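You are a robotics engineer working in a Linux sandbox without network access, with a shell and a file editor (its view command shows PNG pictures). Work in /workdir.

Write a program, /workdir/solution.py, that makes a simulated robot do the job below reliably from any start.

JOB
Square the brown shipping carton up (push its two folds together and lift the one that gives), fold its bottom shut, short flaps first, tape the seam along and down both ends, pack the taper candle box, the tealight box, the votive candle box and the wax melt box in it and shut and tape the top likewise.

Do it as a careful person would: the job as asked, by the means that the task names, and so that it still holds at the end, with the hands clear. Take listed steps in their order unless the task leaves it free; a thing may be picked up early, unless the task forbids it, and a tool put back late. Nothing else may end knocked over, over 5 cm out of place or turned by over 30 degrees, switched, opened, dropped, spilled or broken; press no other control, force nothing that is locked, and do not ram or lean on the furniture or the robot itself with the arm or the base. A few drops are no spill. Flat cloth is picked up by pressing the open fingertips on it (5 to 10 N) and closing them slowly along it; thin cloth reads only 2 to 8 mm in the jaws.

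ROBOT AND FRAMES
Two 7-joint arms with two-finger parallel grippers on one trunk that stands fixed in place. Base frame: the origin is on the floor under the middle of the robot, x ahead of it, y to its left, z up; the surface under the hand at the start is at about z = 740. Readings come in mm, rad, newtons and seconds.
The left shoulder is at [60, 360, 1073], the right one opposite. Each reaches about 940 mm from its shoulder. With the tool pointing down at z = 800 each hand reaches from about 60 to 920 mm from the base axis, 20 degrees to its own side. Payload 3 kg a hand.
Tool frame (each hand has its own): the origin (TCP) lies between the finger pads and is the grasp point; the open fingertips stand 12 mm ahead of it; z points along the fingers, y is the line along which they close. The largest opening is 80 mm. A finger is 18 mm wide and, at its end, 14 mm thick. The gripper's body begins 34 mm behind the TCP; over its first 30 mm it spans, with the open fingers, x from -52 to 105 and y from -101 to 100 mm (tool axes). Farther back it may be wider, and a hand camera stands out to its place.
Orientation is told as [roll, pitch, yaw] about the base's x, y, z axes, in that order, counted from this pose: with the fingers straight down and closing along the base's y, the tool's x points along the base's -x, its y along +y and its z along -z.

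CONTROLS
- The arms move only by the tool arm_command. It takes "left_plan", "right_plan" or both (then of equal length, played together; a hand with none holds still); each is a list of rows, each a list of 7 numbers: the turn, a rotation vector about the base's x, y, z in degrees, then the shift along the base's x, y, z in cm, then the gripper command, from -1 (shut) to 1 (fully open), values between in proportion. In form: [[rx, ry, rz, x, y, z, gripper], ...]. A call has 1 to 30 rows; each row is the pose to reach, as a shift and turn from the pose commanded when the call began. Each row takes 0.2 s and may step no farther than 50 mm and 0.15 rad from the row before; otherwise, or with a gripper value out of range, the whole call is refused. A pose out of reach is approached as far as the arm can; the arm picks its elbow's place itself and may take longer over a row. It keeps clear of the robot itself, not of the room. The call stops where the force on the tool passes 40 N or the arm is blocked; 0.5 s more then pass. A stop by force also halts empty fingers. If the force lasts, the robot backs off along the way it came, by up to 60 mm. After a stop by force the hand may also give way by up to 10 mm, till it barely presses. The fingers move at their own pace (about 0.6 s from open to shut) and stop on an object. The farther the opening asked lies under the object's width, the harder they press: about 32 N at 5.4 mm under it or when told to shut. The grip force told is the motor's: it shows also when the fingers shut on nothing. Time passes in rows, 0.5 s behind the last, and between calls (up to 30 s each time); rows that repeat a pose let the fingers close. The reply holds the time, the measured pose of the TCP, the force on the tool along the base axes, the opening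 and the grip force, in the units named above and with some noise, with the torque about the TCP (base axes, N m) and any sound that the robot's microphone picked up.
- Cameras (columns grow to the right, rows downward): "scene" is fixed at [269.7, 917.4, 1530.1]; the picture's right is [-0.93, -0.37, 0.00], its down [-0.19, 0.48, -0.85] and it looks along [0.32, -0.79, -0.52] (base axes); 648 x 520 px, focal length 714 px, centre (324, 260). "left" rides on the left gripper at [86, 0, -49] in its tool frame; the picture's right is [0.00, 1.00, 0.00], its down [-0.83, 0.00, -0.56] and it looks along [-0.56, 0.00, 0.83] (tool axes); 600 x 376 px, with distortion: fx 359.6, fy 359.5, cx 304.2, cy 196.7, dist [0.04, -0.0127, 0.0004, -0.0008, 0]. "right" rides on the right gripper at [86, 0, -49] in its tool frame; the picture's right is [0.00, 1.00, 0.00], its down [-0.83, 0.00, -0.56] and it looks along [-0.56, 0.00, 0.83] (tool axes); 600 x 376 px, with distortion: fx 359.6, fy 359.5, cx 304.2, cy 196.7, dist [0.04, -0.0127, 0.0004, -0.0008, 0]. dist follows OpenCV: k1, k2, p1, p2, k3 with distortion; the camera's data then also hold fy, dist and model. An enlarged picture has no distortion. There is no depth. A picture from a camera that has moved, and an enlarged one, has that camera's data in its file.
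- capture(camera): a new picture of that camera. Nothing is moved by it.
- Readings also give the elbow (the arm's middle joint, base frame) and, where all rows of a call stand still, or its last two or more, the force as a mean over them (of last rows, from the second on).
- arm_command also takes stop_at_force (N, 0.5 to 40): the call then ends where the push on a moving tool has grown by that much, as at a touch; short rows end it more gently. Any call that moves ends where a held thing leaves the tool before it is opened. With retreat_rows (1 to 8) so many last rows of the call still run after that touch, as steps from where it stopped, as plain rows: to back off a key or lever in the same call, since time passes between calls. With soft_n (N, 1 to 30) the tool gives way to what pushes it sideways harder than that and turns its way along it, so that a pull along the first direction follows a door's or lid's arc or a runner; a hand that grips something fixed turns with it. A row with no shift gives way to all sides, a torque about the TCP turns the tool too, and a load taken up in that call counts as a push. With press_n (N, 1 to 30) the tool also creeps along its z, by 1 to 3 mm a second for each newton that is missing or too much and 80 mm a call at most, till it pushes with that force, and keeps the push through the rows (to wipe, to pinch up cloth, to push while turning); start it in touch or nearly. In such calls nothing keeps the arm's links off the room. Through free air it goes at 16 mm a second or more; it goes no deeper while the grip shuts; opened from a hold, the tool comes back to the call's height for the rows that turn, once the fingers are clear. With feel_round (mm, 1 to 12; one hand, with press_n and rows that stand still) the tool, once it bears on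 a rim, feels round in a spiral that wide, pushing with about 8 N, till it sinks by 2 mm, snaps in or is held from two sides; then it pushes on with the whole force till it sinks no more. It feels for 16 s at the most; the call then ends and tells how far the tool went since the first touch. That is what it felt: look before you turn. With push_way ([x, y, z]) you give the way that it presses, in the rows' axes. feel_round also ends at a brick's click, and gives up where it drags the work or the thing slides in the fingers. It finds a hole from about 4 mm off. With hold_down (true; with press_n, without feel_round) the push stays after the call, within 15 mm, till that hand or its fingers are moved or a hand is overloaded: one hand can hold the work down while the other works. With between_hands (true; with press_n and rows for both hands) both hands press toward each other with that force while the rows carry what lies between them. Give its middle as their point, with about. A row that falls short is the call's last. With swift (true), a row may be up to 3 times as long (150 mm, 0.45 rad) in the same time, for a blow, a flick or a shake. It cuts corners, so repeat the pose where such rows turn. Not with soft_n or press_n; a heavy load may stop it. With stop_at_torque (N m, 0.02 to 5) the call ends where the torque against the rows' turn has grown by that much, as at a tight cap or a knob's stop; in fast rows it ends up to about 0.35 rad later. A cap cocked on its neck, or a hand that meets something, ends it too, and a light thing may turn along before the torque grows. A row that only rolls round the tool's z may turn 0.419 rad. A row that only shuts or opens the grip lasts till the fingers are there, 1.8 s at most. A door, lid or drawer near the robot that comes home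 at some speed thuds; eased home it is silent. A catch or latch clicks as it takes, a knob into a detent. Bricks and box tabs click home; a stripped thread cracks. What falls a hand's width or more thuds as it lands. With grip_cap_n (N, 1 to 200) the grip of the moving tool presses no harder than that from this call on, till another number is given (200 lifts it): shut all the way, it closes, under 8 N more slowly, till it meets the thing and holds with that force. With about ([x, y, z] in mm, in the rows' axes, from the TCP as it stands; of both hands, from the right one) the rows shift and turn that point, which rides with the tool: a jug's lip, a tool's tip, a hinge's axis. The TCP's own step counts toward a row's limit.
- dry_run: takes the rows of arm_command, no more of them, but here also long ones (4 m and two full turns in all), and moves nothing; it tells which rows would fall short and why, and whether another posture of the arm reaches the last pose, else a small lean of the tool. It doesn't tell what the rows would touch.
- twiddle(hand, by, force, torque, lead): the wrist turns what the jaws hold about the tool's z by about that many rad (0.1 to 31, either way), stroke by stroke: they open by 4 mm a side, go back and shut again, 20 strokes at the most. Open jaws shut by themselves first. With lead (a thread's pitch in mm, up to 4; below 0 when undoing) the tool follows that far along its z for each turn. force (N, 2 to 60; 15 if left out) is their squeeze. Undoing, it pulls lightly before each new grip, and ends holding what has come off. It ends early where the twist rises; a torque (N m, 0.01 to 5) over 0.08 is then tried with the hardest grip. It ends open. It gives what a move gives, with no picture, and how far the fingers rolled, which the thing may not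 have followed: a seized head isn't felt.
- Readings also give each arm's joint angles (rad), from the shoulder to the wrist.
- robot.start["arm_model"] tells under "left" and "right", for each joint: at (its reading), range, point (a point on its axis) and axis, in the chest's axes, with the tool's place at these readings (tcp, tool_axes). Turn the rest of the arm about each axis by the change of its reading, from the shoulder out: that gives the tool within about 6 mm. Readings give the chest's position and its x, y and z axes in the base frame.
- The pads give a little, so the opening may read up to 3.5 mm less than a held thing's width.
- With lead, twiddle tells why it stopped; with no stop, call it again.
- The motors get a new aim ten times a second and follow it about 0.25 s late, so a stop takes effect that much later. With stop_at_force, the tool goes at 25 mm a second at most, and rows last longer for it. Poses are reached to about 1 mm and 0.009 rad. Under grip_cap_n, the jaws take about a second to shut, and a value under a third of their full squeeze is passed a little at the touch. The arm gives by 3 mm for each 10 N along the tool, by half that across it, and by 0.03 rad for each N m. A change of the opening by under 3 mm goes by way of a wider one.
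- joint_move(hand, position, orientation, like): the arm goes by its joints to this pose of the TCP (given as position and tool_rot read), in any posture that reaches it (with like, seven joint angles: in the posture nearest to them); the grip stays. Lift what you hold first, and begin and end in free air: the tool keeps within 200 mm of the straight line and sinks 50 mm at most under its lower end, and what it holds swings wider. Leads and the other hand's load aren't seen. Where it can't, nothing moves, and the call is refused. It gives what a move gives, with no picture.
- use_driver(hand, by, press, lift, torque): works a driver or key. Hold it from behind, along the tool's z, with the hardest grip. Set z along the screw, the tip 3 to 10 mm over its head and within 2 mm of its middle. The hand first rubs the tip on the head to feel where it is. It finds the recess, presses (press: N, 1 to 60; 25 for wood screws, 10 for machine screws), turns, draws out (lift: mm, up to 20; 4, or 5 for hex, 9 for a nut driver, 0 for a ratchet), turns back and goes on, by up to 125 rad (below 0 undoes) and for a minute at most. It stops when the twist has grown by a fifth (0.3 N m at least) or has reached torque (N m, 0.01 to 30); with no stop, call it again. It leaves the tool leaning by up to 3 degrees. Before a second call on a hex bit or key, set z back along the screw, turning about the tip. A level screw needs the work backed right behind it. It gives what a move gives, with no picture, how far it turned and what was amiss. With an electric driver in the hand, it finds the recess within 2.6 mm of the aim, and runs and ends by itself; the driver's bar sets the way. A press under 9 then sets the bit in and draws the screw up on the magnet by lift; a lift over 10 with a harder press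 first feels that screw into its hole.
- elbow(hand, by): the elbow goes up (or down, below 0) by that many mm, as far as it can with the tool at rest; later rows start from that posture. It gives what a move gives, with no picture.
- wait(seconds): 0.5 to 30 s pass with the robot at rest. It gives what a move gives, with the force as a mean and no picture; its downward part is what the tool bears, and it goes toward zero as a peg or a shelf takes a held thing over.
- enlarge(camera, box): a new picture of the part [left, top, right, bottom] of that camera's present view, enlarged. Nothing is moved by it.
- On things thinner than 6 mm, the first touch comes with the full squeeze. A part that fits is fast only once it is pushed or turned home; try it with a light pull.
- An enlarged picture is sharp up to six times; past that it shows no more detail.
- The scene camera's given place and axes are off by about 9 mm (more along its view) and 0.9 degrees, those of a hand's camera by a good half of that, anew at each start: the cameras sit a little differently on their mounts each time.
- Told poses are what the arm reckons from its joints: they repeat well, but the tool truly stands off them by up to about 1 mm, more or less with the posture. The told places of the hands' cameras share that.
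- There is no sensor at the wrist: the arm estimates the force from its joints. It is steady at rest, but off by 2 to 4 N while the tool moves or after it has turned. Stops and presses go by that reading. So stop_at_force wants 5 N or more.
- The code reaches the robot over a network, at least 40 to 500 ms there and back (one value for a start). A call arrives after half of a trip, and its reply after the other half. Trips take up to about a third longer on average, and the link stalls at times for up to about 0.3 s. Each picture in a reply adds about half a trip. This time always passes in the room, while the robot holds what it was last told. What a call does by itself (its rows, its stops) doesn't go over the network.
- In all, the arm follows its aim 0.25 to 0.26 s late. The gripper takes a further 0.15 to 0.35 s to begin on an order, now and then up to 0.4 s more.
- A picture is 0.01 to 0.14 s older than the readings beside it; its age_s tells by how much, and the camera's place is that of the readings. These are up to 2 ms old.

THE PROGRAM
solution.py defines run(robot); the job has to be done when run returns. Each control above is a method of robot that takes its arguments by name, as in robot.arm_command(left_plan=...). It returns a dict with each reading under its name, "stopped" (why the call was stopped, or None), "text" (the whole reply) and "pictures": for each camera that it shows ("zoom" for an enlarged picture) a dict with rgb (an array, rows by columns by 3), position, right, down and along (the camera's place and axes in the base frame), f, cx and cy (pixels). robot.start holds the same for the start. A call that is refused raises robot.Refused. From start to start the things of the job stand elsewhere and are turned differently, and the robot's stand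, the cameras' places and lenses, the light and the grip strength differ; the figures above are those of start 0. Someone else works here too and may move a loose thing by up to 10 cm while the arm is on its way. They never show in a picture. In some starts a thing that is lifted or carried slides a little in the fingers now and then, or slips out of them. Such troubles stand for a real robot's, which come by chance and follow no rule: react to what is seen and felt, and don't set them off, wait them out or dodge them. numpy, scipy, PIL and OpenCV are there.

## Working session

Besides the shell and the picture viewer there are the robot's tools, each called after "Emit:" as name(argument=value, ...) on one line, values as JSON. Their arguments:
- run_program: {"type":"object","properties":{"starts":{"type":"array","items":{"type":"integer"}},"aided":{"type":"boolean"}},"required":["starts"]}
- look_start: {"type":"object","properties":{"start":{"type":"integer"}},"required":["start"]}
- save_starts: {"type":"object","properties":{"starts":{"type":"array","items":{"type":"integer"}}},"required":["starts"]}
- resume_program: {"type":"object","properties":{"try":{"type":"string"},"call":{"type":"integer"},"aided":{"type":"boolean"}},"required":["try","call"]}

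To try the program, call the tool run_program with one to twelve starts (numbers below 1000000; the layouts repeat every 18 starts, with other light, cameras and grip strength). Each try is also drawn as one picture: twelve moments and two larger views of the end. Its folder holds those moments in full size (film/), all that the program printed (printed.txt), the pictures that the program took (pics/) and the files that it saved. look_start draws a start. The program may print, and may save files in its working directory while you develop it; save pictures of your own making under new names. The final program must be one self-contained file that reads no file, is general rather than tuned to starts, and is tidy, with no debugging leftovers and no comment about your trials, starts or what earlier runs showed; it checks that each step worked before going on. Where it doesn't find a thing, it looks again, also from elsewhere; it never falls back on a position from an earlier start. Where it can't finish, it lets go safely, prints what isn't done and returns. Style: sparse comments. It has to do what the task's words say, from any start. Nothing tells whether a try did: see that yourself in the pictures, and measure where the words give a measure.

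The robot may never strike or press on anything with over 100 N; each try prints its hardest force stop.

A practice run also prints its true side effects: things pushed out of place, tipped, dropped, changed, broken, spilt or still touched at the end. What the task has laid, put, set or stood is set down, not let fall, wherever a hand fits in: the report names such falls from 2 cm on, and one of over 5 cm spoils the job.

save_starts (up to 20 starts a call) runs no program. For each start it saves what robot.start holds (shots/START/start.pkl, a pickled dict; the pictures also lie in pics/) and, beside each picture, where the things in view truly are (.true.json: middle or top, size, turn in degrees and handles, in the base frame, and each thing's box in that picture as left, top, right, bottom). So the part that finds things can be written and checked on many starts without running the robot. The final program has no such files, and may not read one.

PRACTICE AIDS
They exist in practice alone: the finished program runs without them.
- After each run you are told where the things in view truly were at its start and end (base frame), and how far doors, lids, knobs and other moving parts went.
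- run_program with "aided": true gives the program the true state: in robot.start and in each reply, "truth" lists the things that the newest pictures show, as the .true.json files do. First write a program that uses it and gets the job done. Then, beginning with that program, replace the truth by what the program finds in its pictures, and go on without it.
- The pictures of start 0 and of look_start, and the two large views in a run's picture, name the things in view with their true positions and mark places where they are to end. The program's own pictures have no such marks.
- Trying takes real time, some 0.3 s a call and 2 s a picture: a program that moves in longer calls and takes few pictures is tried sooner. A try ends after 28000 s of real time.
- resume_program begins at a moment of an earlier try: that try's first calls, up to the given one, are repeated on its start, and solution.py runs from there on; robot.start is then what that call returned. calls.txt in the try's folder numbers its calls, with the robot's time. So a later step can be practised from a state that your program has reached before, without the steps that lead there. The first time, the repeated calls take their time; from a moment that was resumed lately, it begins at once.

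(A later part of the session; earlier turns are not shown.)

```bash
cd /workdir && cat src/a_base.py src/b_arms.py
```

```text
"""Squares a flat carton, folds and tapes its bottom, packs four boxes, folds and tapes its top."""
import itertools

import cv2
import numpy as np
from scipy.optimize import least_squares
from scipy.spatial.transform import Rotation

L, R = 'left', 'right'
X, Y, Z = np.eye(3)
DOWN = np.diag([-1., 1., -1.])
SHOULDER = {L: np.array([60., 360., 1073.]), R: np.array([60., -360., 1073.])}
SIDE = {L: 1, R: -1}
TABLE = 740.

# Carton, mm: spans between the middles of the boards, wall heights, flap length, board thickness.
LONG, SHORT, LONG_HIGH, SHORT_HIGH, FLAP, BOARD = 243.5, 173.5, 101., 93., 86., 3.5
BOXES = {'taper candle box': (170, 48, 26), 'tealight box': (122, 42, 35),
         'votive candle box': (96, 50, 42), 'wax melt box': (84, 52, 28)}

# Tape gun lying on its side, from the middle of its roll: x toward the nose, y toward the blade, z up.
GUN_GRIP = np.array([-72., -26., 0.])
GUN_ROLLER = np.array([107., -59., 0.])
GUN_MIDDLE = 29.
GUN_SAG = 27.5


class Failed(Exception):
    """A step could not be done."""


def vec(*values):
    return np.array(values, float)


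def unit(v):
    return np.asarray(v, float) / np.linalg.norm(v)


def sin(degrees):
    return np.sin(np.radians(degrees))


def cos(degrees):
    return np.cos(np.radians(degrees))


def wrap(degrees, period=360.):
    return (degrees + period / 2) % period - period / 2


def ramp(x, low, high):
    return float(np.clip((x - low) / (high - low), 0, 1))


def rot(axis, degrees):
    return Rotation.from_rotvec(unit(axis) * np.radians(degrees)).as_matrix()


def heading(degrees):
    return vec(cos(degrees), sin(degrees), 0)


def azimuth(v):
    return np.degrees(np.arctan2(v[1], v[0]))


def at_height(p, z):
    return vec(p[0], p[1], z)


def frame(z, x):
    z = unit(z)
    x = unit(x - z * (x @ z))
    return np.column_stack([x, np.cross(z, x), z])


def leaning(toward, degrees, camera):
    """Fingers down, the wrist leaning toward one side, the camera on another."""
    return frame(-Z * cos(degrees) - toward * sin(degrees), camera)


def tip_at(point, Q, x=0., y=0.):
    """The pose that puts the spot (x, y) of the fingertips' plane on a point."""
    return point - Q @ vec(x, y, 12), Q


def turn_between(Qa, Qb):
    return Rotation.from_matrix(Qb @ Qa.T).as_rotvec()


def blend(a, b, t):
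    return a[0] + (b[0] - a[0]) * t, Rotation.from_rotvec(turn_between(a[1], b[1]) * t).as_matrix() @ a[1]


def shifted(pose, by):
    return pose[0] + by, pose[1]


def steps(points, sizes):
    """Points along a polyline of parameters, no farther apart than sizes; without the first."""
    points = np.array(points, float)
    out = []
        count = max(1, int(np.ceil(np.max(np.abs(b - a) / sizes))))
        out += list(np.linspace(a, b, count + 1)[1:])
    return out


def rectangle(centre, yaw, x_range, y_range):
    e, n = heading(yaw)[:2], heading(yaw + 90)[:2]
    return np.array([centre[:2] + e * x_range[i] + n * y_range[j] for i, j in ((0, 0), (1, 0), (1, 1), (0, 1))])


def gap(a, b):
    """Clearance of two rectangles along their sides' normals; negative where they overlap."""
    axes = np.array([unit(r[i] - r[0]) for r in (a, b) for i in (1, 3)]).T
    pa, pb = a @ axes, b @ axes
    return np.maximum(pa.min(0) - pb.max(0), pb.min(0) - pa.max(0)).max()


def least_gap(shape, others):
    return min([gap(shape, other) for other in others], default=1e3)


def stretch(h, pose):
    """How far the wrist would be beyond the arm's easy reach."""
    p, Q = pose
    d = Q.T @ (SHOULDER[h] - p) + 207 * Z
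    return np.hypot(np.hypot(d[0], d[1]) - 88, d[2]) - 706


def clearance(points, centre, yaw, size):
    """Distances of points from a block that stands on the table."""
    local = np.abs((points - at_height(centre, TABLE + size[2] / 2)) @ rot(Z, yaw)) - np.array(size) / 2
    return np.linalg.norm(np.maximum(local, 0), axis=-1) + np.minimum(local.max(-1), 0)


class Arms:
    """Absolute poses on top of the robot's relative rows."""

    POSTURE = {L: [0.3, 0, 0.1, 2.2, 0, 0.93, 0.4], R: [-0.3, 0, -0.1, 2.2, 0, 0.93, -0.4]}
    PARK = {L: vec(480, 450, 1100), R: vec(530, -290, 1100)}

    def __init__(self, robot):
        self.robot = robot
        self.last = robot.start
        self.aim = {h: self.pose(h) for h in (L, R)}
        self.opening = {h: 0. if self.squeeze(h) > 5 else self.width(h) for h in (L, R)}
        self.sounds = []

    def pose(self, h):
        turn = Rotation.from_euler('xyz', self.last[h + '_tool_rot']).as_matrix()
        return np.array(self.last[h + '_position'], float), turn @ DOWN

    def force(self, h):
        return np.array(self.last[h + '_force'], float)

    def width(self, h):
        return self.last[h + '_grip_width']

    def squeeze(self, h):
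        return self.last[h + '_gripper_force']

    def note(self, reply):
        if 'left_position' in reply:
            self.last = reply
        for line in reply['text'].splitlines():
            if line.startswith('heard:'):
                self.sounds += [sound.strip() for sound in line[6:].split(',')]
        return reply

    def wait(self, seconds=0.5):
        self.note(self.robot.wait(seconds=seconds))

    def play(self, rows, **options):
        """Runs equally long lists of poses; False if the arms were stopped or fell short."""
        for first in range(0, len(next(iter(rows.values()))), 30):
            part = {h: poses[first:first + 30] for h, poses in rows.items()}
            plans = {h + '_plan': [np.r_[np.degrees(turn_between(self.aim[h][1], Q)), (p - self.aim[h][0]) / 10,
                                         np.clip(self.opening[h] / 40 - 1, -1, 1)].tolist() for p, Q in poses]
                     for h, poses in part.items()}
            reply = self.note(self.robot.arm_command(**plans, **options))
            arrived = not reply['stopped']
            for h, poses in part.items():
                self.aim[h] = poses[-1]
                p, Q = self.pose(h)
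                slack = 3 + 0.35 * np.linalg.norm(self.force(h))
                if (reply['stopped'] or np.linalg.norm(p - poses[-1][0]) > slack
                        or np.linalg.norm(turn_between(Q, poses[-1][1])) > 0.01 * slack):
                    self.aim[h] = p, Q
                    arrived = arrived and 'out of reach' not in reply['text']
            if not arrived:
                return False
            if any(self.aim[h] is not poses[-1] for h, poses in part.items()):
                return self.move({h: poses[first + len(part[h]) - 1:] for h, poses in rows.items()}, **options) \
                    if len(next(iter(rows.values()))) > 1 else True
        return True

    def move(self, paths, step=40., spin=7., **options):
        """Goes through a pose or a list of poses for each hand, at most step mm and spin degrees a row."""
        paths = {h: path if isinstance(path, list) else [path] for h, path in paths.items()}
        rows = {h: [] for h in paths}
        here = dict(self.aim)
        for i in range(max(map(len, paths.values()))):
            goal = {h: path[min(i, len(path) - 1)] for h, path in paths.items()}
            count = int(np.ceil(max(max(np.linalg.norm(goal[h][0] - here[h][0]) / step, 1e-6,
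                                        np.degrees(np.linalg.norm(turn_between(here[h][1], goal[h][1]))) / spin)
                                    for h in paths)))
            for h in paths:
                rows[h] += [blend(here[h], goal[h], (j + 1) / count) for j in range(count)]
            here = goal
        return self.play(rows, **options)

    def go(self, paths, step=40., spin=7., **options):
        if not self.move(paths, step, spin, **options):
            raise Failed('an arm was stopped or could not reach')

    def shift(self, shifts, step=40.):
        self.go({h: shifted(self.aim[h], by) for h, by in shifts.items()}, step)

    def jaws(self, openings):
        self.opening.update(openings)
        self.play({h: [self.aim[h]] * 2 for h in openings})

    @staticmethod
    def yaw(h, pose):
        """The turn of a tool about the vertical, counted so that the wrist's range has no jump."""
        x, y, z, w = Rotation.from_matrix(pose[1] @ DOWN).as_quat()
        middle = azimuth(pose[0] - SHOULDER[h]) - 45 * SIDE[h]
        return middle + wrap(2 * np.degrees(np.arctan2(z, w)) - middle)

    def wrist_room(self, h, pose):
        """Roughly how many degrees the last joint has left."""
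        return 164 - abs(self.yaw(h, pose) - azimuth(pose[0] - SHOULDER[h]) + 45 * SIDE[h])

    def travel(self, goals, height, step=45., spin=8.):
        """Up to a height, across, turning the way that the wrist can, and down to the goals."""
        paths = {}
        for h, goal in goals.items():
            a, b = [(at_height(p, max(p[2], height)), Q) for p, Q in (self.aim[h], goal)]
            paths[h] = a, b, self.yaw(h, b) - self.yaw(h, a)
        count = int(max(max(np.linalg.norm(b[0] - a[0]) / step, abs(turn) / spin) for a, b, turn in paths.values()) * 1.1) + 1
        for h, (a, b, turn) in paths.items():
            unturned = b[0], rot(Z, -turn) @ b[1]
            across = [(t, blend(a, unturned, t)) for t in np.linspace(0, 1, count + 1)]
            paths[h] = [(p, rot(Z, turn * t) @ Q) for t, (p, Q) in across] + [goals[h]]
        if L in paths:
            paths[L][:-1] = self.detour(paths[L][:-1], paths[R][:-1] if R in paths else [self.aim[R]])
        if any(self.aim[h][0][2] < height - 1 for h in paths):
            self.go({h: path[0] for h, path in paths.items()}, step, spin)
        folded = R in paths and min(np.linalg.norm((p - SHOULDER[R])[:2]) for p, _ in paths[R]) < 495
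        size = 4 if folded else 20
        for first in range(1, count + 2, size):
            self.raise_elbows(*paths)
            self.go({h: path[first:first + size] for h, path in paths.items()}, step, spin)

    @staticmethod
    def detour(left, right):
        """Bends the left hand's way outward where it would come near the right hand."""
        points, others = np.array([p for p, _ in left]), np.array([p for p, _ in right])
        for bulge in range(0, 330, 30):
            bent = points + np.outer(sin(np.linspace(0, 180, len(left))), Y * bulge)
            apart = np.linalg.norm((bent - others)[:, :2], axis=1)
            if apart.min() >= min(320, apart[0], apart[-1]) and apart[len(left) // 3:-len(left) // 3].min(initial=320) >= 320:
                break
        return [(p, Q) for p, (_, Q) in zip(bent, left)]

    def raise_elbows(self, *hands):
        """Keeps the elbows from swinging out into the room."""
        for h in hands:
            p, Q = self.aim[h]
            sideways = unit(np.cross(Z, p - 250 * Q[:, 2] - SHOULDER[h]))
            elbow = self.last[h + '_elbow'] - SHOULDER[h]
            if abs(elbow @ sideways) > (20 if h == R and elbow[1] < -45 else 110):
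                self.note(self.robot.elbow(hand=h, by=200))

    def untwist(self, h, like=None):
        """Brings the arm into an easy posture with the tool where it is."""
        p, Q = self.aim[h]
        self.note(self.robot.joint_move(hand=h, position=p.tolist(), like=like or self.POSTURE[h],
                                        orientation=Rotation.from_matrix(Q @ DOWN).as_euler('xyz').tolist()))
        self.aim[h] = self.pose(h)

    def park(self, *hands):
        self.travel({h: (self.PARK[h], DOWN) for h in hands}, 1080)
        self.relax(*hands)

    def relax(self, *hands):
        for h in hands:
            angles = self.last[h + '_joint angles']
            if abs(angles[4]) > 0.35 or abs(angles[2]) > 1:
                self.untwist(h)

    def press(self, ways, newtons, limit, rest=None):
        """Creeps along each hand's way until the hands push with that force; the travel, or None."""
        if rest is None:
            self.wait()
            rest = {h: self.force(h) for h in ways}
        gone = 0.
        while True:
            push = np.mean([(rest[h] - self.force(h)) @ way for h, way in ways.items()])
            if push >= newtons - 0.5:
                return gone
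            if gone >= limit:
                return None
            step = np.clip((newtons - push) / 3.3, 0.4, 3)
            self.go({h: [shifted(self.aim[h], way * step)] * 3 for h, way in ways.items()})
            gone += step
```

```bash
cd /workdir && cat src/t_truth.py src/z_dev.py; cat /tmp/d_job.bak
```

```text
class Eyes:
    def __init__(self, robot, arms):
        self.robot, self.arms = robot, arms
        self.T = {**KNOWN, **{t['name']: t for t in robot.start.get('truth') or []}}
        self.edge, self.wall = 340., -510.

    @staticmethod
    def view(target, bearing, slope=38, distance=480):
        Q = rot(Z, bearing) @ rot(Y, 34 - slope) @ DOWN
        return target - Q @ (distance * vec(-0.56, 0, 0.83) + vec(86, 0, -49)), Q

    def truth(self, cams=(L, R), label=''):
        import pickle
        now = {}; pics = {}
        for c in cams:
            rep = self.arms.note(self.robot.capture(camera=c)); pics[c] = rep['pictures'][c]
            now.update({t['name'].replace('brown shipping carton', 'C'): t for t in rep['truth']})
        pickle.dump(dict(pics=pics, truth=now, poses={h: self.arms.pose(h) for h in (L, R)}), open(f'look_{_count[0]:03d}_{label}.pkl', 'wb'))
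        self.T.update(now)
        return now

    def watch(self, z):
        t = at_height(self.mid, TABLE + z)
        self.arms.travel({L: self.view(t, -35), R: self.view(t, 145)}, 1080)
        self.arms.relax(L, R)

    def carton(self, label=''):
        T = self.truth(label=label); us = []; ws = []
        for n, sg in (('front bottom', -1), ('front top', 1), ('back bottom', 1), ('back top', -1)):
            if f'C {n} flap' in T: us.append(sg * np.array(T[f'C {n} flap']['axis']))
        for n in ('left', 'right', 'back'):
            if f'C {n} wall' in T:
                t = T[f'C {n} wall']; ws.append(-np.array(t['axis'])); a = t['now'] if n != 'back' else 180 - t['now']
        u = unit(np.mean(us, 0)); w = unit(np.mean(ws, 0)); v = unit(np.cross(u, w))
        c = np.array(T['C']['centre']) if 'C' in T else np.array(T['C back wall']['centre']) - 170 * (u * cos(a) + v * sin(a)) - 3.5 * v
        mid = c + 85 * (u * cos(a) + v * sin(a)) + 1.75 * v
        print('   C', mid.round(), f'u{azimuth(u):.0f} a{a:.0f} wz{w[2]:.2f}', *[('k' if 'back' in n else n[2]) + n.split()[2][0] + f"{t['now']:.0f}" for n, t in sorted(T.items()) if 'flap' in n and abs(t['now']) > 1.5])
        self.mid = mid
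        return c, u, v, w, a, mid

    def survey(self):
        self.truth(('scene',))
        c, u = self.carton()[:2]
        self.edge = float(np.interp(c[0], (400, 530, 575, 630), (290, 340, 430, 445)))

    def lying(self):
        self.watch(80)
        c, u, v, w, a, mid = self.carton('lying')
        return at_height(c, TABLE), heading(azimuth(u)), a

    def standing(self, rim):
        self.watch(rim - 40)
        c, u, v, w, a, mid = self.carton('standing')
        return at_height(mid, TABLE), heading(wrap(azimuth(u), 180)), a if w[2] < 0 else 180 - a

    def gun(self, fresh=True):
        if fresh:
            t = self.T['red tape gun']
            self.arms.travel({L: self.view(np.array(t['centre']), t['yaw'] + 180, 10, 330)}, 1040); self.truth((L,), 'gun')
        t = self.T['red tape gun']
        return np.array(t['centre']) + rot(Z, t['yaw']) @ vec(34, 9, 0), t['yaw']

    def box(self, name, fresh=True):
        if fresh: self.truth((R,), 'box')
        return np.array(self.T[name]['centre']), self.T[name]['yaw']

    def gun_slip(self):
        t = self.truth((L, 'scene'), 'held').get('red tape gun')
        p, Q = self.arms.pose(L)
        if not t: print('   gun unseen w', self.arms.width(L), 'F', self.arms.squeeze(L)); return vec(0,0,0)
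        d = GUN_TOOL @ Q.T @ (np.array(t['centre']) - p) + GUN_GRIP + vec(34, 9, 0)
        print('   gun slip', d.round(1), 'w', self.arms.width(L), 'F', self.arms.squeeze(L))
        return vec(d[0], 0, 0)

    def tabs(self, rim, centre, s):
        self.arms.travel({L: self.view(centre - s * 124 + Z * (rim - 30), azimuth(s) - 30, 34, 210), R: self.view(centre + s * 124 + Z * (rim - 30), azimuth(s) + 140, 34, 210)}, TABLE + rim + 100)
        self.truth(label='tabs')


np.set_printoptions(precision=1, suppress=True, linewidth=200)
_note = Arms.note
def _loud(self, reply):
    extra = [l[:150] for l in reply['text'].split('\n') if not l.startswith(('clock', 'left_', 'right_', 'chest')) and 'joints allow' not in l and 'stops so far' not in l and 'as much as was asked' not in l and l != 'taken' and l.strip()]
    extra = [l.replace('hand out of reach, approached as far as the arm can', 'SHORT').replace('(1 is at the shoulder)', '') for l in extra if 'mean over' not in l and not l.endswith('can: row 1')]
    if extra: print('   !!', _count[0] + 1, *extra)
    _count[0] += 1
    if 'left_position' in reply:
        with open('log.txt', 'a') as f:
            for h in (L, R): print(_count[0], h[0], *[np.round(reply[h + k], d).tolist() for k, d in (('_position', 0), ('_tool_rot', 2), ('_force', 1), ('_joint angles', 2), ('_elbow', 0), ('_grip_width', 1))], file=f)
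    return _note(self, reply)
_count = [0]
Arms.note = _loud
def mark(job, name):
    print('==', name, 'call', _count[0], 't', round(job.arms.last['clock']))


GUN_TOOL = frame(vec(sin(GUN_SAG), 0, -cos(GUN_SAG)), X)


class Job:
    def __init__(self, robot):
        self.arms = Arms(robot)
        self.eyes = Eyes(robot, self.arms)
        self.gun_home = None
        self.packed = []

    # Where things go

    def box_outlines(self, but=None):
        places = [(self.eyes.box(name, False), size) for name, size in BOXES.items()
                  if name != but and name not in self.packed]
        return [rectangle(c, yaw, (-size[0] / 2, size[0] / 2), (-size[1] / 2, size[1] / 2)) for (c, yaw), size in places]

    def gun_outlines(self):
        hub, yaw = self.eyes.gun(False)
        return [rectangle(hub, yaw, (-57, 122), (-73, 56)), rectangle(hub, yaw, (-190, -57), (-45, -12))]

    def turning_spot(self, centre):
        """Where the lying carton can be turned round."""
        others = self.box_outlines() + self.gun_outlines()
        rims = np.concatenate([np.linspace(r, np.roll(r, 1, 0), 12).reshape(-1, 2) for r in others])

        def cost(p):
            room = np.linalg.norm(rims - p[:2], axis=1).min()
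            return 10 * max(0, 225 - room) + abs(p[0] - 520) + 0.5 * abs(p[1] - 110)
        return min((vec(x, y, TABLE) for x in self.eyes.edge + np.arange(85, 260, 10) for y in range(0, 300, 10)), key=cost)

    def working_spot(self):
        """Where and how the carton stands so that both arms can work on it and the boxes can be picked up."""
        others = self.box_outlines() + self.gun_outlines()
        hands = [rectangle(*self.eyes.box(name, False), (-55, 55), (-105, 105)) for name in BOXES if name not in self.packed]

        def seam(p):
            return azimuth(p - SHOULDER[L]) + 58

        def cost(p):
            outline = rectangle(p, seam(p), (-125, 125), (-90, 90))
            reach = np.linalg.norm((p - SHOULDER[L])[:2])
            return (10 * max(0, 45 - least_gap(outline, others)) + 3 * max(0, 15 - least_gap(outline, hands))
                    + abs(reach - 545) + 0.3 * abs(p[1] - 40))
        spot = min((vec(x, y, TABLE) for x in self.eyes.edge + np.arange(100, 270, 10) for y in range(-40, 260, 10)), key=cost)
        return spot, seam(spot)

    # Squaring

    def square(self):
        arms = self.arms
        centre, u, _ = self.eyes.lying()
        w = np.cross(Z, u)
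        stopper, lifter = (L, R) if u[1] < 0 else (R, L)
        others = self.box_outlines() + self.gun_outlines()

        def room(offset):
            fingers = ((288, 325), (offset - 12, offset + 12)), ((-155, -120), (offset - 42, offset + 42))
            return min(10, *[least_gap(rectangle(centre, azimuth(u), *f), others) for f in fingers]) - abs(offset) / 20
        centre = centre + w * max(range(-20, 21, 5), key=room)
        floor = {L: 0., R: 0.}

        def stop(s, z, tilt):
            return tip_at(centre + u * s + Z * (z + floor[stopper]), leaning(-u, tilt, -u), x=9)

        def hook(s, z, tilt):
            Q = leaning(u, tilt, -w * np.sign(w[0]))
            return tip_at(centre + u * s + Z * (z + floor[lifter]), Q, y=40 * np.sign(Q[:, 1] @ u))

        arms.opening.update({stopper: 40, lifter: 80})
        arms.travel({stopper: stop(-150, 70, 0), lifter: hook(300, 70, 6)}, TABLE + 200)
        arms.go({stopper: stop(-150, 4, 0), lifter: hook(300, 5, 6)}, 15)
        for h, clear in ((stopper, 4), (lifter, 5 - 14 * sin(6))):
            gone = arms.press({h: -Z}, 5, 9)
            if gone is None:
                raise Failed('the table was not felt beside the carton')
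            floor[h] = clear - gone + 1.5
            arms.shift({h: Z * gone})
        print('floor', vec(*floor.values()))
        arms.go({stopper: stop(-146, 0.8, 5), lifter: hook(298, 9.8, 6)}, 5)
        arms.wait()
        rest = {h: arms.force(h) for h in (L, R)}
        arms.go({stopper: stop(-139, 0.8, 5), lifter: hook(292, 9.8, 6)}, 2)
        gone = arms.press({stopper: u, lifter: -u}, 7, 7, rest)
        if gone is None:
            raise Failed('the folds were not felt between the hands')

        def opened(a):
            tilt = 5 + 22 * ramp(a, 25, 60)
            give = max(0, 21 - 69 * cos(a) / sin(a))
            return {stopper: stop(-139 + gone - give, 0.8, tilt),
                    lifter: hook(122 - gone + 170 * cos(a) + 3 * ramp(a, 40, 90),
                                 3.9 + 170 * sin(a), 6 - 5 * ramp(a, 60, 90))}

        print('gone', gone)
        for first, last in itertools.pairwise((2, 12, 20, 28, 45, 60, 75, 90)):
            poses = [opened(a) for a in steps([first, last], 2)]
            arms.go({h: [pose[h] for pose in poses] for h in (L, R)})
            if last in(20,75,90): print(last, arms.force(stopper) - rest[stopper], arms.force(lifter) - rest[lifter])
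            if last < 30 and not 2 < (arms.force(lifter) - rest[lifter]) @ u < 22:
                raise Failed('the fold did not give')
        print('top press', arms.press({lifter: -Z}, 14, 8, rest))
        arms.go({stopper: [stop(-190, 5, 27), stop(-215, 70, 20), stop(-330, 130, 20), stop(-350, 260, 10)]}, 25)

        # Card springs back, so the creases are bent well past square.
        top = arms.aim[lifter]
        for arc in ([(90, 0), (105, 0), (131, 2)], [(131, 2), (90, 2), (75, 5), (62, 13)]):
            arms.go({lifter: [shifted(top, 170 * (u * cos(a) + Z * (sin(a) - 1)) + Z * up) for a, up in steps(arc, (2.5, 9))]})
            print(arms.force(lifter) - rest[lifter])
            arms.wait(8)
        arms.shift({lifter: Z * 60 + u * 5}, 15)
        if self.eyes.lying()[2] < 55:
            raise Failed('the carton did not stay open')

    def turn_lying(self):
        """Turns the open carton between both hands until its bottom faces the left arm."""
        arms = self.arms
        for _ in range(3):
            centre, u, skew = self.eyes.lying()
            turn = wrap(180 - azimuth(u))
            spot = self.turning_spot(centre)
            if abs(turn) < 12 and np.linalg.norm(spot - centre) < 50:
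                return
            print('turn spot', spot)
            top = centre + u * 170 * cos(skew) + Z * (170 * sin(skew) - 3)
            left = np.sign((rot(Z, turn / 2) @ u)[1])
            out = {L: u * left, R: -u * left}
            span = {h: 133 + (7 if out[h] @ u < 0 else 0) for h in out}
            beside = {h: (top + out[h] * (span[h] + 18), frame(-Z, out[h])) for h in out}
            arms.opening.update({L: 80, R: 80})
            arms.travel({h: shifted(beside[h], Z * 60) for h in out}, TABLE + 260)
            arms.go(beside, 20)
            arms.wait()
            rest = {h: arms.force(h) for h in out}
            arms.shift({h: -15 * out[h] for h in out}, 5)
            if arms.press({h: -out[h] for h in out}, 4, 14, rest) is None:
                raise Failed('the carton was not felt between the hands')
            held = dict(arms.aim)
            arms.go({h: [(centre + (spot - centre) * ramp(t, 0, 0.35) + rot(Z, turn * ramp(t, 0.15, 1)) @ (held[h][0] - centre),
                          rot(Z, turn * ramp(t, 0.15, 1)) @ held[h][1]) for t in np.linspace(0, 1, 40)] for h in out}, 15)
            arms.shift({h: rot(Z, turn) @ out[h] * 20 for h in out}, 8)
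            raise Failed('the carton could not be turned')

    def stand_up(self):
        """Takes the carton by an upper flap and stands it bottom up on the working spot."""
        arms = self.arms
        centre, u, skew = self.eyes.lying()
        w = np.cross(Z, u)
        grip = centre + u * (170 * cos(skew) - 30) + Z * (170 * sin(skew) + 5) - w * 118
        Q = frame(w, u)
        arms.opening[L] = 40
        arms.travel({L: (grip - w * 70, Q)}, TABLE + 260)
        arms.go({L: (grip, Q)}, 12)
        arms.jaws({L: 0})
        print('flap width', arms.width(L), arms.squeeze(L))
        pivot = centre + w * 136.5
        arms.go({L: [(pivot + rot(-u, 90 * t) @ (grip - pivot) - w * 200 * t + Z * 12 * ramp(t, 0, 0.3), rot(-u, 90 * t) @ Q)
                     for t in np.linspace(0, 1, 30)]})
        spot, seam = self.working_spot()
        print('spot', spot, seam)
        p, Q = arms.aim[L]
        turn = rot(Z, wrap(seam + 8 - azimuth(-u)))
        goal = at_height(spot + turn @ w * 84, p[2]), turn @ Q
        arms.go({L: goal}, 12, 3)
        arms.shift({L: -Z * 12}, 3)
        arms.jaws({L: 30})
        arms.shift({L: Z * 50}, 15)

    # Folding

    def fold_short_flaps(self, rim, deepest):
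        """Both hands bend the short flaps in at once, so that their pushes cancel and square the carton."""
        arms = self.arms
        centre, s, skew = self.eyes.standing(rim)
        normal = rot(Z, 90 - skew) @ s

        def pose(h, bend, reach):
            side = SIDE[h]
            bend = min(bend, deepest[h])
            inward = -side * unit(normal + (s - normal) * ramp(bend, 0, 80))
            Q = frame(-Z, side * rot(Z, 70) @ s)
            point = (centre + side * s * LONG / 2 + Z * (rim - 4) + reach * (Z * cos(bend) + inward * sin(bend))
                     + 2 * (Z * sin(bend) - inward * cos(bend)))
            return tip_at(point, Q, y=54 * np.sign(Q[:, 1] @ inward))

        arms.opening.update({L: 80, R: 80})
        arms.travel({h: pose(h, -14, 130) for h in (L, R)}, TABLE + rim + 150)
        arms.go({h: pose(h, -24, 64) for h in (L, R)}, 15)
        arc = steps([(-24, 64), (0, 60), (90, 59), (105, 60), (120, 64), (90, 59), (60, 66), (30, 120)], (5, 8))
        arms.go({h: [pose(h, *a) for a in arc] for h in (L, R)})

    def fold_long_flaps(self, rim):
        """The right hand keeps both short flaps down until the first long flap covers them."""
        arms = self.arms
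        centre, s, _ = self.eyes.standing(rim)
        k = np.cross(Z, s)

        def holder(along, up, roll):
            Q = rot(-k, roll) @ leaning(-k, 28, k)
            return tip_at(centre + s * along + k * 4 + Z * (rim + up), Q, x=-9, y=-54 * np.sign(Q[:, 1] @ s))

        def folder(h, bend, reach):
            inward = -SIDE[h] * k
            point = (centre - inward * SHORT / 2 + s * (132 if h == L else 0) + Z * rim
                     + reach * (Z * cos(bend) + inward * sin(bend)) + 2 * (Z * sin(bend) - inward * cos(bend)))
            return tip_at(point, leaning(-inward, 20, -inward))

        def fold(h, *arc):
            arms.go({h: [folder(h, *a) for a in steps(arc, (3, 4))]})

        edge = FLAP - 2.5
        crease = (48, edge), (89, edge), (89, edge), (70, edge + 1), (55, edge + 5), (45, 115)
        arms.opening.update({L: 80, R: 80})
        arms.travel({L: folder(L, 0, 125), R: holder(-72, 120, 15)}, TABLE + rim + 150)
        arms.go({L: folder(L, -1, 94), R: holder(-72, 55, 15)}, 15)
        arms.go({R: [holder(*a) for a in steps([(-72, 55, 15), (-66, 22, 15), (-47, 20, 15), (-48, 0, 13), (-54, -6, 0)], (4, 4, 2))]})
        print('holder', arms.force(R)); self.eyes.carton()
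        fold(L, (-1, 94), (-1, edge), (48, edge))
        self.eyes.carton()
        arms.go({R: [shifted(arms.aim[R], Z * 36 - k * 8), shifted(arms.aim[R], Z * 105 - k * 35)]}, 12)
        arms.shift({R: Z * 20 - k * 120})
        fold(L, *crease[:2]); print(arms.force(L)); self.eyes.carton(); fold(L, *crease[2:])
        centre, s, _ = self.eyes.standing(rim)
        k = np.cross(Z, s)
        arms.travel({R: folder(R, 0, 125)}, TABLE + rim + 150)
        fold(R, (0, 125), (-1, 94), (-1, edge), *crease[:2]); print(arms.force(R)); self.eyes.carton(); fold(R, *crease[2:])

    # Taping

    def gun_grip(self, hub, yaw):
        return hub + rot(Z, yaw) @ GUN_GRIP, rot(Z, yaw) @ GUN_TOOL

    def take_gun(self):
        arms = self.arms
        self.gun_home = self.eyes.gun()
        grip = self.gun_grip(*self.gun_home)
        arms.opening[L] = 40
        arms.travel({L: shifted(grip, Z * 70)}, TABLE + 100)
        arms.go({L: grip}, 10); print(arms.force(L))
        print('q', arms.last['left_joint angles'])
        arms.jaws({L: 0})
        arms.shift({L: Z * 30}, 6)
        self.eyes.gun_slip()

    def swing(self, seam):
        """The way of the gun from over its place to upright beside the carton."""
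        p, Q = self.gun_grip(*self.gun_home)
        high, beside = at_height(p, 1060), vec(560, 360, 1220)
        return [(high, Q)] + [(beside, self.gun_pose(beside, heading(seam), lean)[1]) for lean in (50, 0)]

    @staticmethod
    def gun_pose(roller, s, lean, pry=0., slip=np.zeros(3)):
        k = np.cross(Z, s)
        G = rot(k, lean) @ np.column_stack([-Z, -s, k])
        return roller + G @ (GUN_GRIP - GUN_ROLLER - slip), rot(k, pry) @ G @ GUN_TOOL

    def tape(self, rim, centre, s):
        arms = self.arms
        k = np.cross(Z, s)
        slip = self.eyes.gun_slip()

        def holder(along, across, up, side, tilt):
            toward = rot(Z, side) @ s
            return tip_at(centre + s * along + k * across + Z * (rim + up), leaning(toward, tilt, toward), x=9)

        def roller(along, up, lean, pry=0.):
            return self.gun_pose(centre + s * along + Z * (rim + up), s, lean, pry, slip)

        def roll(*way, pace=4):
            arms.go({L: [roller(*a) for a in steps([here[0], *way], (pace, pace, 3, 3))]})
            here[0] = way[-1]
            print(way[-1], arms.force(L), round(arms.width(L), 1))

        here = [(-160, 90, 0, 0)]
        arms.go({L: roller(*here[0])}, 35)
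        roll((-160, -44, 0, 0), pace=15); print(arms.last['left_joint angles'])
        arms.opening[R] = 80
        arms.travel({R: holder(80, 0, 85, -8, 10)}, TABLE + rim + 120)
        arms.go({R: holder(80, 0, 32, -8, 10)}, 5, stop_at_force=20)
        print('straddle', arms.force(R))
        arms.opening[R] = 64
        arms.go({R: [holder(*a) for a in steps([(80, 0, 32, -8, 10), (80, 0, 5, -45, 30), (80, 0, -5.5, -45, 30)], 3)]})
        print('hold', arms.force(R))
        self.eyes.carton('held'); mark(self, 'held')
        roll((-136, -48, 0, 0), (-133, -48, 0, -11))
        roll((-133, -8, 0, -11), pace=2)
        roll((-138, -8, 0, 0), (-138, 10, 0, 0), (-124, 26, 0, 0), (-112, 24, 0, 0))
        arms.wait()
        rest = {L: arms.force(L)}
        roll((-112, 19, 0, 0))
        gone = arms.press({L: -Z}, 13, 20, rest)
        slip[0] += 8 - gone; print('gone', gone, slip)
        here[0] = (-112, 11, 0, 0)
        self.eyes.gun_slip()
        roll((-55, 11, 0, 0), pace=3)
        arms.go({R: [holder(80, 0, 20, -45, 30), holder(90, -150, 35, -45, 30), holder(-20, -220, 40, -90, 25)]})
        roll((112, 10, 40, 0), pace=3)
        arms.go({R: holder(-55, -50, 20, -90, 25)})
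        arms.go({R: holder(-55, -50, -5, -90, 25)}, 5); mark(self, 'top')
        roll((122, 12, 48, 0), (136, 5, 50, 0), (139, -10, 50, 0))
        for pry in (5, 10, 14): roll((133, -10, 50, pry))
        roll((133, -50, 50, 14), pace=2); print(arms.last['left_joint angles'])
        roll((138, -50, 50, 0)); mark(self, 'laid')
        arms.sounds.clear()
        for a in ((150, -52, 48, 0), (160, -50, 40, 0), (168, -50, 30, 0), (170, -40, 28, 0), (170, -25, 25, 0), (170, -10, 22, 0), (170, 10, 20, 0), (170, 30, 20, 0)):
            roll(a); arms.wait(1)
            if 'snap' in arms.sounds: break
        roll((175, 50, 20, 0), pace=10)
        self.eyes.gun_slip()
        arms.shift({R: Z * 40}, 10)
        arms.park(R)

    def return_gun(self):
        arms = self.arms
        grip = self.gun_grip(*self.gun_home)
        arms.go({L: self.swing(25)[::-1][1:] + [shifted(grip, Z * 20)]}, 35, 6)
        arms.go({L: shifted(grip, Z)}, 4)
        arms.jaws({L: 40})
        arms.shift({L: Z * 70 - heading(self.gun_home[1]) * 15}, 12)

    # Turning over and packing

    def turn_over(self):
        """Takes the carton between both hands by its long walls and rolls it onto its taped bottom."""
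        arms = self.arms
        centre, s, _ = self.eyes.standing(186.5)
        k = np.cross(Z, s)

        def pose(h, out, up, roll, tilt):
            side = SIDE[h] * k
            Q = rot(k, roll) @ rot(s, SIDE[h] * tilt) @ frame(-side, -Z)
            return tip_at(centre + side * (out + 9 * abs(sin(tilt))) + Z * up, Q)

        def both(*way, sizes=(10, 10, 6, 3)):
            arms.go({h: [pose(h, *a) for a in steps(way, sizes)] for h in (L, R)})
            print(way[-1], arms.force(L), arms.force(R))

        wall = (SHORT + BOARD) / 2
        arms.opening.update({L: 80, R: 80})
        arms.travel({h: pose(h, wall + 40, 290, 0, 60) for h in (L, R)}, 1030)
        both((wall + 40, 290, 0, 60), (wall + 25, 200, 0, 15), (wall + 25, 116, 0, 15), sizes=(20, 20, 6, 5))
        arms.wait()
        rest = {h: arms.force(h) for h in (L, R)}
        both((wall + 25, 116, 0, 15), (wall, 116, 0, 15), sizes=5)
        gone = arms.press({L: -k, R: k}, 10, 12, rest)
        print('gone', gone)
        if gone is None:
            raise Failed('the carton was not felt between the hands')
        out = wall - gone
        both((out, 116, 0, 15), (out, 240, 0, 0))
        both((out, 240, 0, 0), (out, 240, 90, 0))
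        both((out, 240, 90, 0), (out, 240, 180, 0))
        both((out, 240, 180, 0), (out, 120, 180, -20), (out, 80, 180, -20))
        print('down', arms.press({L: -Z, R: -Z}, 3, 16))
        arms.shift({L: k * 25, R: -k * 25}, 5)
        both((wall + 25, 80, 180, -20), (wall + 70, 200, 180, -35), (wall + 110, 300, 180, -70), sizes=(20, 20, 6, 5))

    @staticmethod
    def box_grip(place, lie, top, offset=0., skew=0., pitch=0., roll=0.):
        """The pose that holds a box; the camera is behind, looking along the heading lie."""
        return (at_height(place, TABLE + top - 11) - heading(lie) * offset,
                rot(Z, lie + skew) @ rot(X, roll) @ rot(Y, pitch) @ DOWN)

    def hand_room(self, pose, opening, blocks):
        """The least room between the right hand and the table, the wall, the blocks and the end of its reach."""
        fingers = [(x, y, 12) for x in (-9, 9) for y in (opening / 2, opening / 2 + 14)]
        body = [(x, y, z) for x in (-24, 24) for y in (60, 104) for z in (-30, -95)]
        rest = [(-56, 20, -41), (109, 20, -35), (-60, 30, -200), (60, 30, -200), (0, 65, -200)]
        half = np.array(fingers + body + rest)
        points = pose[0] + np.r_[half, half * (1, -1, 1)] @ pose[1].T
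        return min(points[:, 2].min() - TABLE + 2, points[:, 1].min() - self.eyes.wall, 3 - stretch(R, pose),
                   *[clearance(points, *block).min() for block in blocks])

    def blocks(self, but, carton):
        return [(*self.eyes.box(name, False), size) for name, size in BOXES.items() if name != but and name not in self.packed] \
            + [(carton[0], azimuth(carton[1]), (255, 185, 195))]

    def pick(self, grip, opening):
        arms = self.arms
        arms.opening[R] = opening
        arms.travel({R: shifted(grip, Z * 45)}, TABLE + 215)
        arms.go({R: grip}, 5, stop_at_force=12)
        arms.jaws({R: 0})
        print('picked', arms.width(R), arms.squeeze(R))

    def fetch(self, name, carton):
        """Brings a box that can't be gripped squarely to a free spot."""
        arms = self.arms
        place, lie = self.eyes.box(name, False)
        size, blocks = BOXES[name], self.blocks(name, carton)
        ways = itertools.product((0, 180), (0, -25, 25), (0, -14, 14, -27, 27), (0, -15, 15, -30, 30, 45), (0, -7, 7, -14, 14))
        for flip, *way in sorted(ways, key=lambda w: np.abs(w) @ (0, 0.2, 1, 0.5, 2)):
            grip = shifted(self.box_grip(place, lie + flip, size[2], *way), Z * abs(way[3]) / 3)
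            opening = min(80, size[1] + 18 + abs(way[1]) * 0.7)
            underside = grip[0] + vec((-52, 0, -45), (105, 0, -39)) @ grip[1].T
            if (self.hand_room(grip, opening, blocks) >= 3 and clearance(underside, place, lie, size).min() > 2
                    and arms.wrist_room(R, grip) > 15):
                break
        else:
            raise Failed(f'the {name} is out of reach')
        print('fetch', flip, way)
        self.pick(grip, opening)

        def cost(p):
            room = min(clearance(at_height(p, TABLE + 20), *block) - (50 if block[2][2] > 100 else 0) for block in blocks)
            return 5 * max(0, 100 - room) + np.linalg.norm(p[:2] - (620, -280))
        spot = min((vec(x, y, grip[0][2] + 2) for x in range(540, 760, 20) for y in range(-400, -100, 20)), key=cost)
        level = self.box_grip(spot, 0 if way[2] < 0 else 120, size[2], way[0], pitch=way[2])
        arms.travel({R: shifted(level, Z * 25)}, TABLE + 130)
        arms.move({R: shifted(level, -Z * 3)}, 3, stop_at_force=6)
        arms.jaws({R: opening})
        arms.shift({R: Z * 60})

    def pack(self, name, along, yaw, offset, floor, centre, s):
        arms = self.arms
        length, width, height = BOXES[name]
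        pitch = 7 if floor + height < 40 else 0
        for _ in range(3):
            place, lie = self.eyes.box(name, False)
            arms.travel({R: self.eyes.view(place, azimuth(place - SHOULDER[R]) + 30, 38, 300)}, TABLE + 230)
            place, lie = self.eyes.box(name); print(place, lie)
            grips = [self.box_grip(place, lie + flip, height + 2, offset, pitch=pitch) for flip in (0, 180)]
            grips = [g for g in grips if self.hand_room(g, width + 18, self.blocks(name, (centre, s))) >= 3 and arms.wrist_room(R, g) > 15]
            if grips:
                break
            self.fetch(name, (centre, s))
        self.pick(max(grips, key=lambda g: arms.wrist_room(R, g)), width + 18)
        Q = rot(Z, azimuth(s) + yaw) @ rot(Y, pitch) @ DOWN
        goal = at_height(centre + s * along + Q[:, 2] * 50, TABLE + max(28, floor + height - 9)), Q
        arms.travel({R: (at_height(goal[0], TABLE + 240), goal[1])}, TABLE + 260)
        self.eyes.truth((R,), 'carry')
        ok = arms.move({R: shifted(goal, Z)}, 5, stop_at_force=8)
        print(ok, arms.force(R), arms.pose(R)[0] - goal[0])
        arms.jaws({R: width + 8})
        arms.shift({R: Z * 200}, 20)
        self.packed.append(name)
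```

```bash
cd /workdir && cp /tmp/d_job.bak src/d_job.work && diff /tmp/d_job.bak src/d_job.py; cat dev/vis.py dev/layouts.py mont.py; cat /tmp/m3.py; ls runs/054_start0 runs/052_start4 shots/0 shots/0/pics; sed -n '/def tape/,/def return_gun/p' runs/052_start4/solution.py | diff - <(sed -n '/def tape/,/def return_gun/p' /tmp/d_job.bak)
```

```text
287,288c287,289
<         roll((-136, -48, 0, 0), (-133, -48, 0, -11))
<         roll((-133, -8, 0, -11), pace=2)
---
>         roll((-136, -41, 0, 0))
>         for pry in (5, 15): roll((-133, -41, 0, -pry))
>         for z in (-35, -29, -23, -16, -9): roll((-133, z, 0, -15), pace=2)
303,305c304,306
<         for pry in (5, 10, 14): roll((133, -10, 50, pry))
<         roll((133, -50, 50, 14), pace=2); print(arms.last['left_joint angles'])
<         roll((138, -50, 50, 0)); mark(self, 'laid')
---
>         for pry in (5, 10): roll((133, -10, 50, pry))
>         for z in (-18, -24, -30, -35, -39, -43): roll((133, z, 50, 10), pace=2)
>         mark(self, 'laid'); self.eyes.gun_slip(); self.arms.note(arms.robot.enlarge(camera='scene', box=[180, 110, 380, 290]))
307,308c308,309
<         for a in ((150, -52, 48, 0), (160, -50, 40, 0), (168, -50, 30, 0), (170, -40, 28, 0), (170, -25, 25, 0), (170, -10, 22, 0), (170, 10, 20, 0), (170, 30, 20, 0)):
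<             roll(a); arms.wait(1)
---
>         for a in ((133, -42, 44, 10), (133, -42, 39, 10), (135, -42, 34, 10), (137, -42, 29, 9), (139, -42, 24, 8), (141, -42, 18, 7)):
>             roll(a); arms.wait(0.5)
310c311,312
<         roll((175, 50, 20, 0), pace=10)
---
>         self.arms.note(arms.robot.enlarge(camera='scene', box=[180, 110, 380, 290]))
>         roll((155, -35, 30, 0), (175, 50, 20, 0), pace=10)
import numpy as np, cv2, json
def load(f):
    k=json.load(open(f[:-4]+'.json')); k={a:(np.array(b) if isinstance(b,list) else b) for a,b in k.items()}
    k['rgb']=cv2.imread(f)[:,:,::-1].copy(); return k
def project(k,P):
    d=np.asarray(P,float)-k['position']; z=d@k['along']; x=d@k['right']/z; y=d@k['down']/z
    if 'dist' in k:
        k1,k2,p1,p2,k3=k['dist']; r=x*x+y*y; r=np.minimum(r,2.5); s=1+k1*r+k2*r*r+k3*r**3
        x,y=x*s+2*p1*x*y+p2*(r+2*x*x),y*s+p1*(r+2*y*y)+2*p2*x*y
    return np.stack([k['cx']+k['f']*x,k['cy']+k.get('fy',k['f'])*y],-1)
def ray(k,u,v):
    K=np.array([[k['f'],0,k['cx']],[0,k.get('fy',k['f']),k['cy']],[0,0,1.]])
    x,y=cv2.undistortPoints(np.array([[[u,v]]],float),K,np.array(k.get('dist',np.zeros(5)),float))[0,0]
    return k['along']+x*k['right']+y*k['down']
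def hit(k,u,v,o,n=(0,0,1)):
    d=ray(k,u,v); n=np.array(n,float); return k['position']+d*((np.array(o)-k['position'])@n)/(d@n)
def rect(k,o,a,b,ra,rb,s=2,grid=20):
    U,V=np.meshgrid(np.arange(ra[0],ra[1],1/s),np.arange(rb[0],rb[1],1/s))
    m=project(k,np.array(o)+U[...,None]*np.array(a)+V[...,None]*np.array(b)).astype(np.float32)
    im=cv2.remap(k['rgb'],m[...,0],m[...,1],cv2.INTER_CUBIC)
    if grid:
        for x in range(int(np.ceil(ra[0]/grid))*grid,ra[1],grid):
            cv2.putText(im,str(x),(int((x-ra[0])*s)-8,10),0,0.33,(0,0,255))
            for y in range(int(np.ceil(rb[0]/grid))*grid,rb[1],grid):
                cv2.putText(im,str(y),(0,int((y-rb[0])*s)+3),0,0.33,(0,0,255)); cv2.circle(im,(int((x-ra[0])*s),int((y-rb[0])*s)),1,(0,255,255),-1)
    return im
def save(im,f='/workdir/v/m.png'): cv2.imwrite(f,im[:,:,::-1] if im.ndim==3 else im)
import json,glob,numpy as np,cv2,pickle
def things(s):
    T={}
    for f in glob.glob(f'/workdir/shots/{s}/pics/*.true.json'):
        for t in json.load(open(f))['things']: T[t['name'].replace('brown shipping carton','C')]=t
    return T
def corners(c,size,yaw):
    a=np.radians(yaw); e=np.array([np.cos(a),np.sin(a)]); n=np.array([-e[1],e[0]])
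    return np.array([np.array(c[:2])+e*size[0]/2*i+n*size[1]/2*j for i,j in((1,1),(1,-1),(-1,-1),(-1,1))])
if __name__=='__main__':
    exec(open('/workdir/dev/vis.py').read())
    ims=[]
    for s in range(18):
        T=things(s); k=load(glob.glob(f'shots/{s}/pics/*scene.png')[0]); sc=.26
        im=rect(k,(1150,500,740),(0,-1,0),(-1,0,0),(0,1100),(0,900),sc,0).copy()
        px=lambda P:np.int32(np.c_[500-P[:,1],1150-P[:,0]]*sc)
        for n,t in T.items():
            if 'size' in t and 'centre' in t:
                c,size=t['centre'],t['size']
                if n=='C': a=np.radians(t['yaw']); c=np.array(c[:2])+85*np.array([np.cos(a),np.sin(a)]); size=(410,273)
                cv2.polylines(im,[px(corners(c,size,t['yaw']))],True,(0,0,255),1)
        cv2.polylines(im,[px(corners((560,80),(247,177),25))],True,(255,0,0),1)
        cv2.putText(im,str(s),(5,15),0,.5,(255,255,0)); ims.append(im)
    save(np.vstack([np.hstack(ims[i:i+6]) for i in (0,6,12)]))
import sys
from PIL import Image, ImageDraw
def mont(files,out,cols=3,scale=1.0):
    ims=[Image.open(f).convert('RGB') for f in files]
    ims=[i.resize((int(i.width*scale),int(i.height*scale)),Image.LANCZOS) for i in ims]
    w=max(i.width for i in ims);h=max(i.height for i in ims)
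    rows=(len(ims)+cols-1)//cols
    W=Image.new('RGB',(w*min(cols,len(ims)),h*rows))
    for j,i in enumerate(ims):
        ImageDraw.Draw(i).text((3,3),files[j].split('/')[-1],fill=(255,0,255))
        W.paste(i,(w*(j%cols),h*(j//cols)))
    W.save(out); print(W.size)
if __name__=='__main__':
    mont(sys.argv[3:],'/workdir/v/m.png',int(sys.argv[1]),float(sys.argv[2]))
def run(robot):
    j=Job(robot); V=j.eyes.view; j.eyes.truth(('scene',),'scene')
    P={L:[((560,150),-20,34,520),((600,50),-90,42,500),((520,130),-170,25,480),((760,230),50,20,400)],
       R:[((720,-250),5,30,500),((560,-50),90,42,500),((520,-220),170,25,480),((620,-380),-60,25,420)]}
    for i in (3,0,1,2):
        j.arms.travel({h:V(vec(*P[h][i][0],TABLE),*P[h][i][1:]) for h in (L,R)},1040); j.eyes.truth(label='survey')
runs/052_start4:
calls.txt
film
film.png
log.txt
look_370_standing.pkl
look_376_.pkl
look_379_.pkl
look_384_.pkl
look_390_standing.pkl
look_395_.pkl
look_400_standing.pkl
look_408_gun.pkl
look_414_held.pkl
look_418_held.pkl
look_431_held.pkl
look_440_held.pkl
look_471_held.pkl
look_493_standing.pkl
pics
printed.txt
solution.py

runs/054_start0:
calls.txt
film
film.png
log.txt
look_001_scene.pkl
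look_007_survey.pkl
look_010_survey.pkl
look_013_survey.pkl
look_016_survey.pkl
pics
printed.txt
solution.py

shots/0:
pics
start.pkl

shots/0/pics:
000_left.json
000_left.png
000_left.true.json
000_right.json
000_right.png
000_right.true.json
000_scene.json
000_scene.png
000_scene.true.json
```

```bash
cd /workdir && cp /tmp/d_job.bak src/d_job.py && ls runs/054_start0/pics && python3 mont.py 3 1 runs/054_start0/pics/*.png
```

```text
000_left.json
000_left.png
000_right.json
000_right.png
000_scene.json
000_scene.png
001_scene.json
001_scene.png
007_left.json
007_left.png
008_right.json
008_right.png
010_left.json
010_left.png
012_right.json
012_right.png
014_left.json
014_left.png
015_right.json
015_right.png
018_left.json
018_left.png
019_right.json
019_right.png
(1944, 2080)
```

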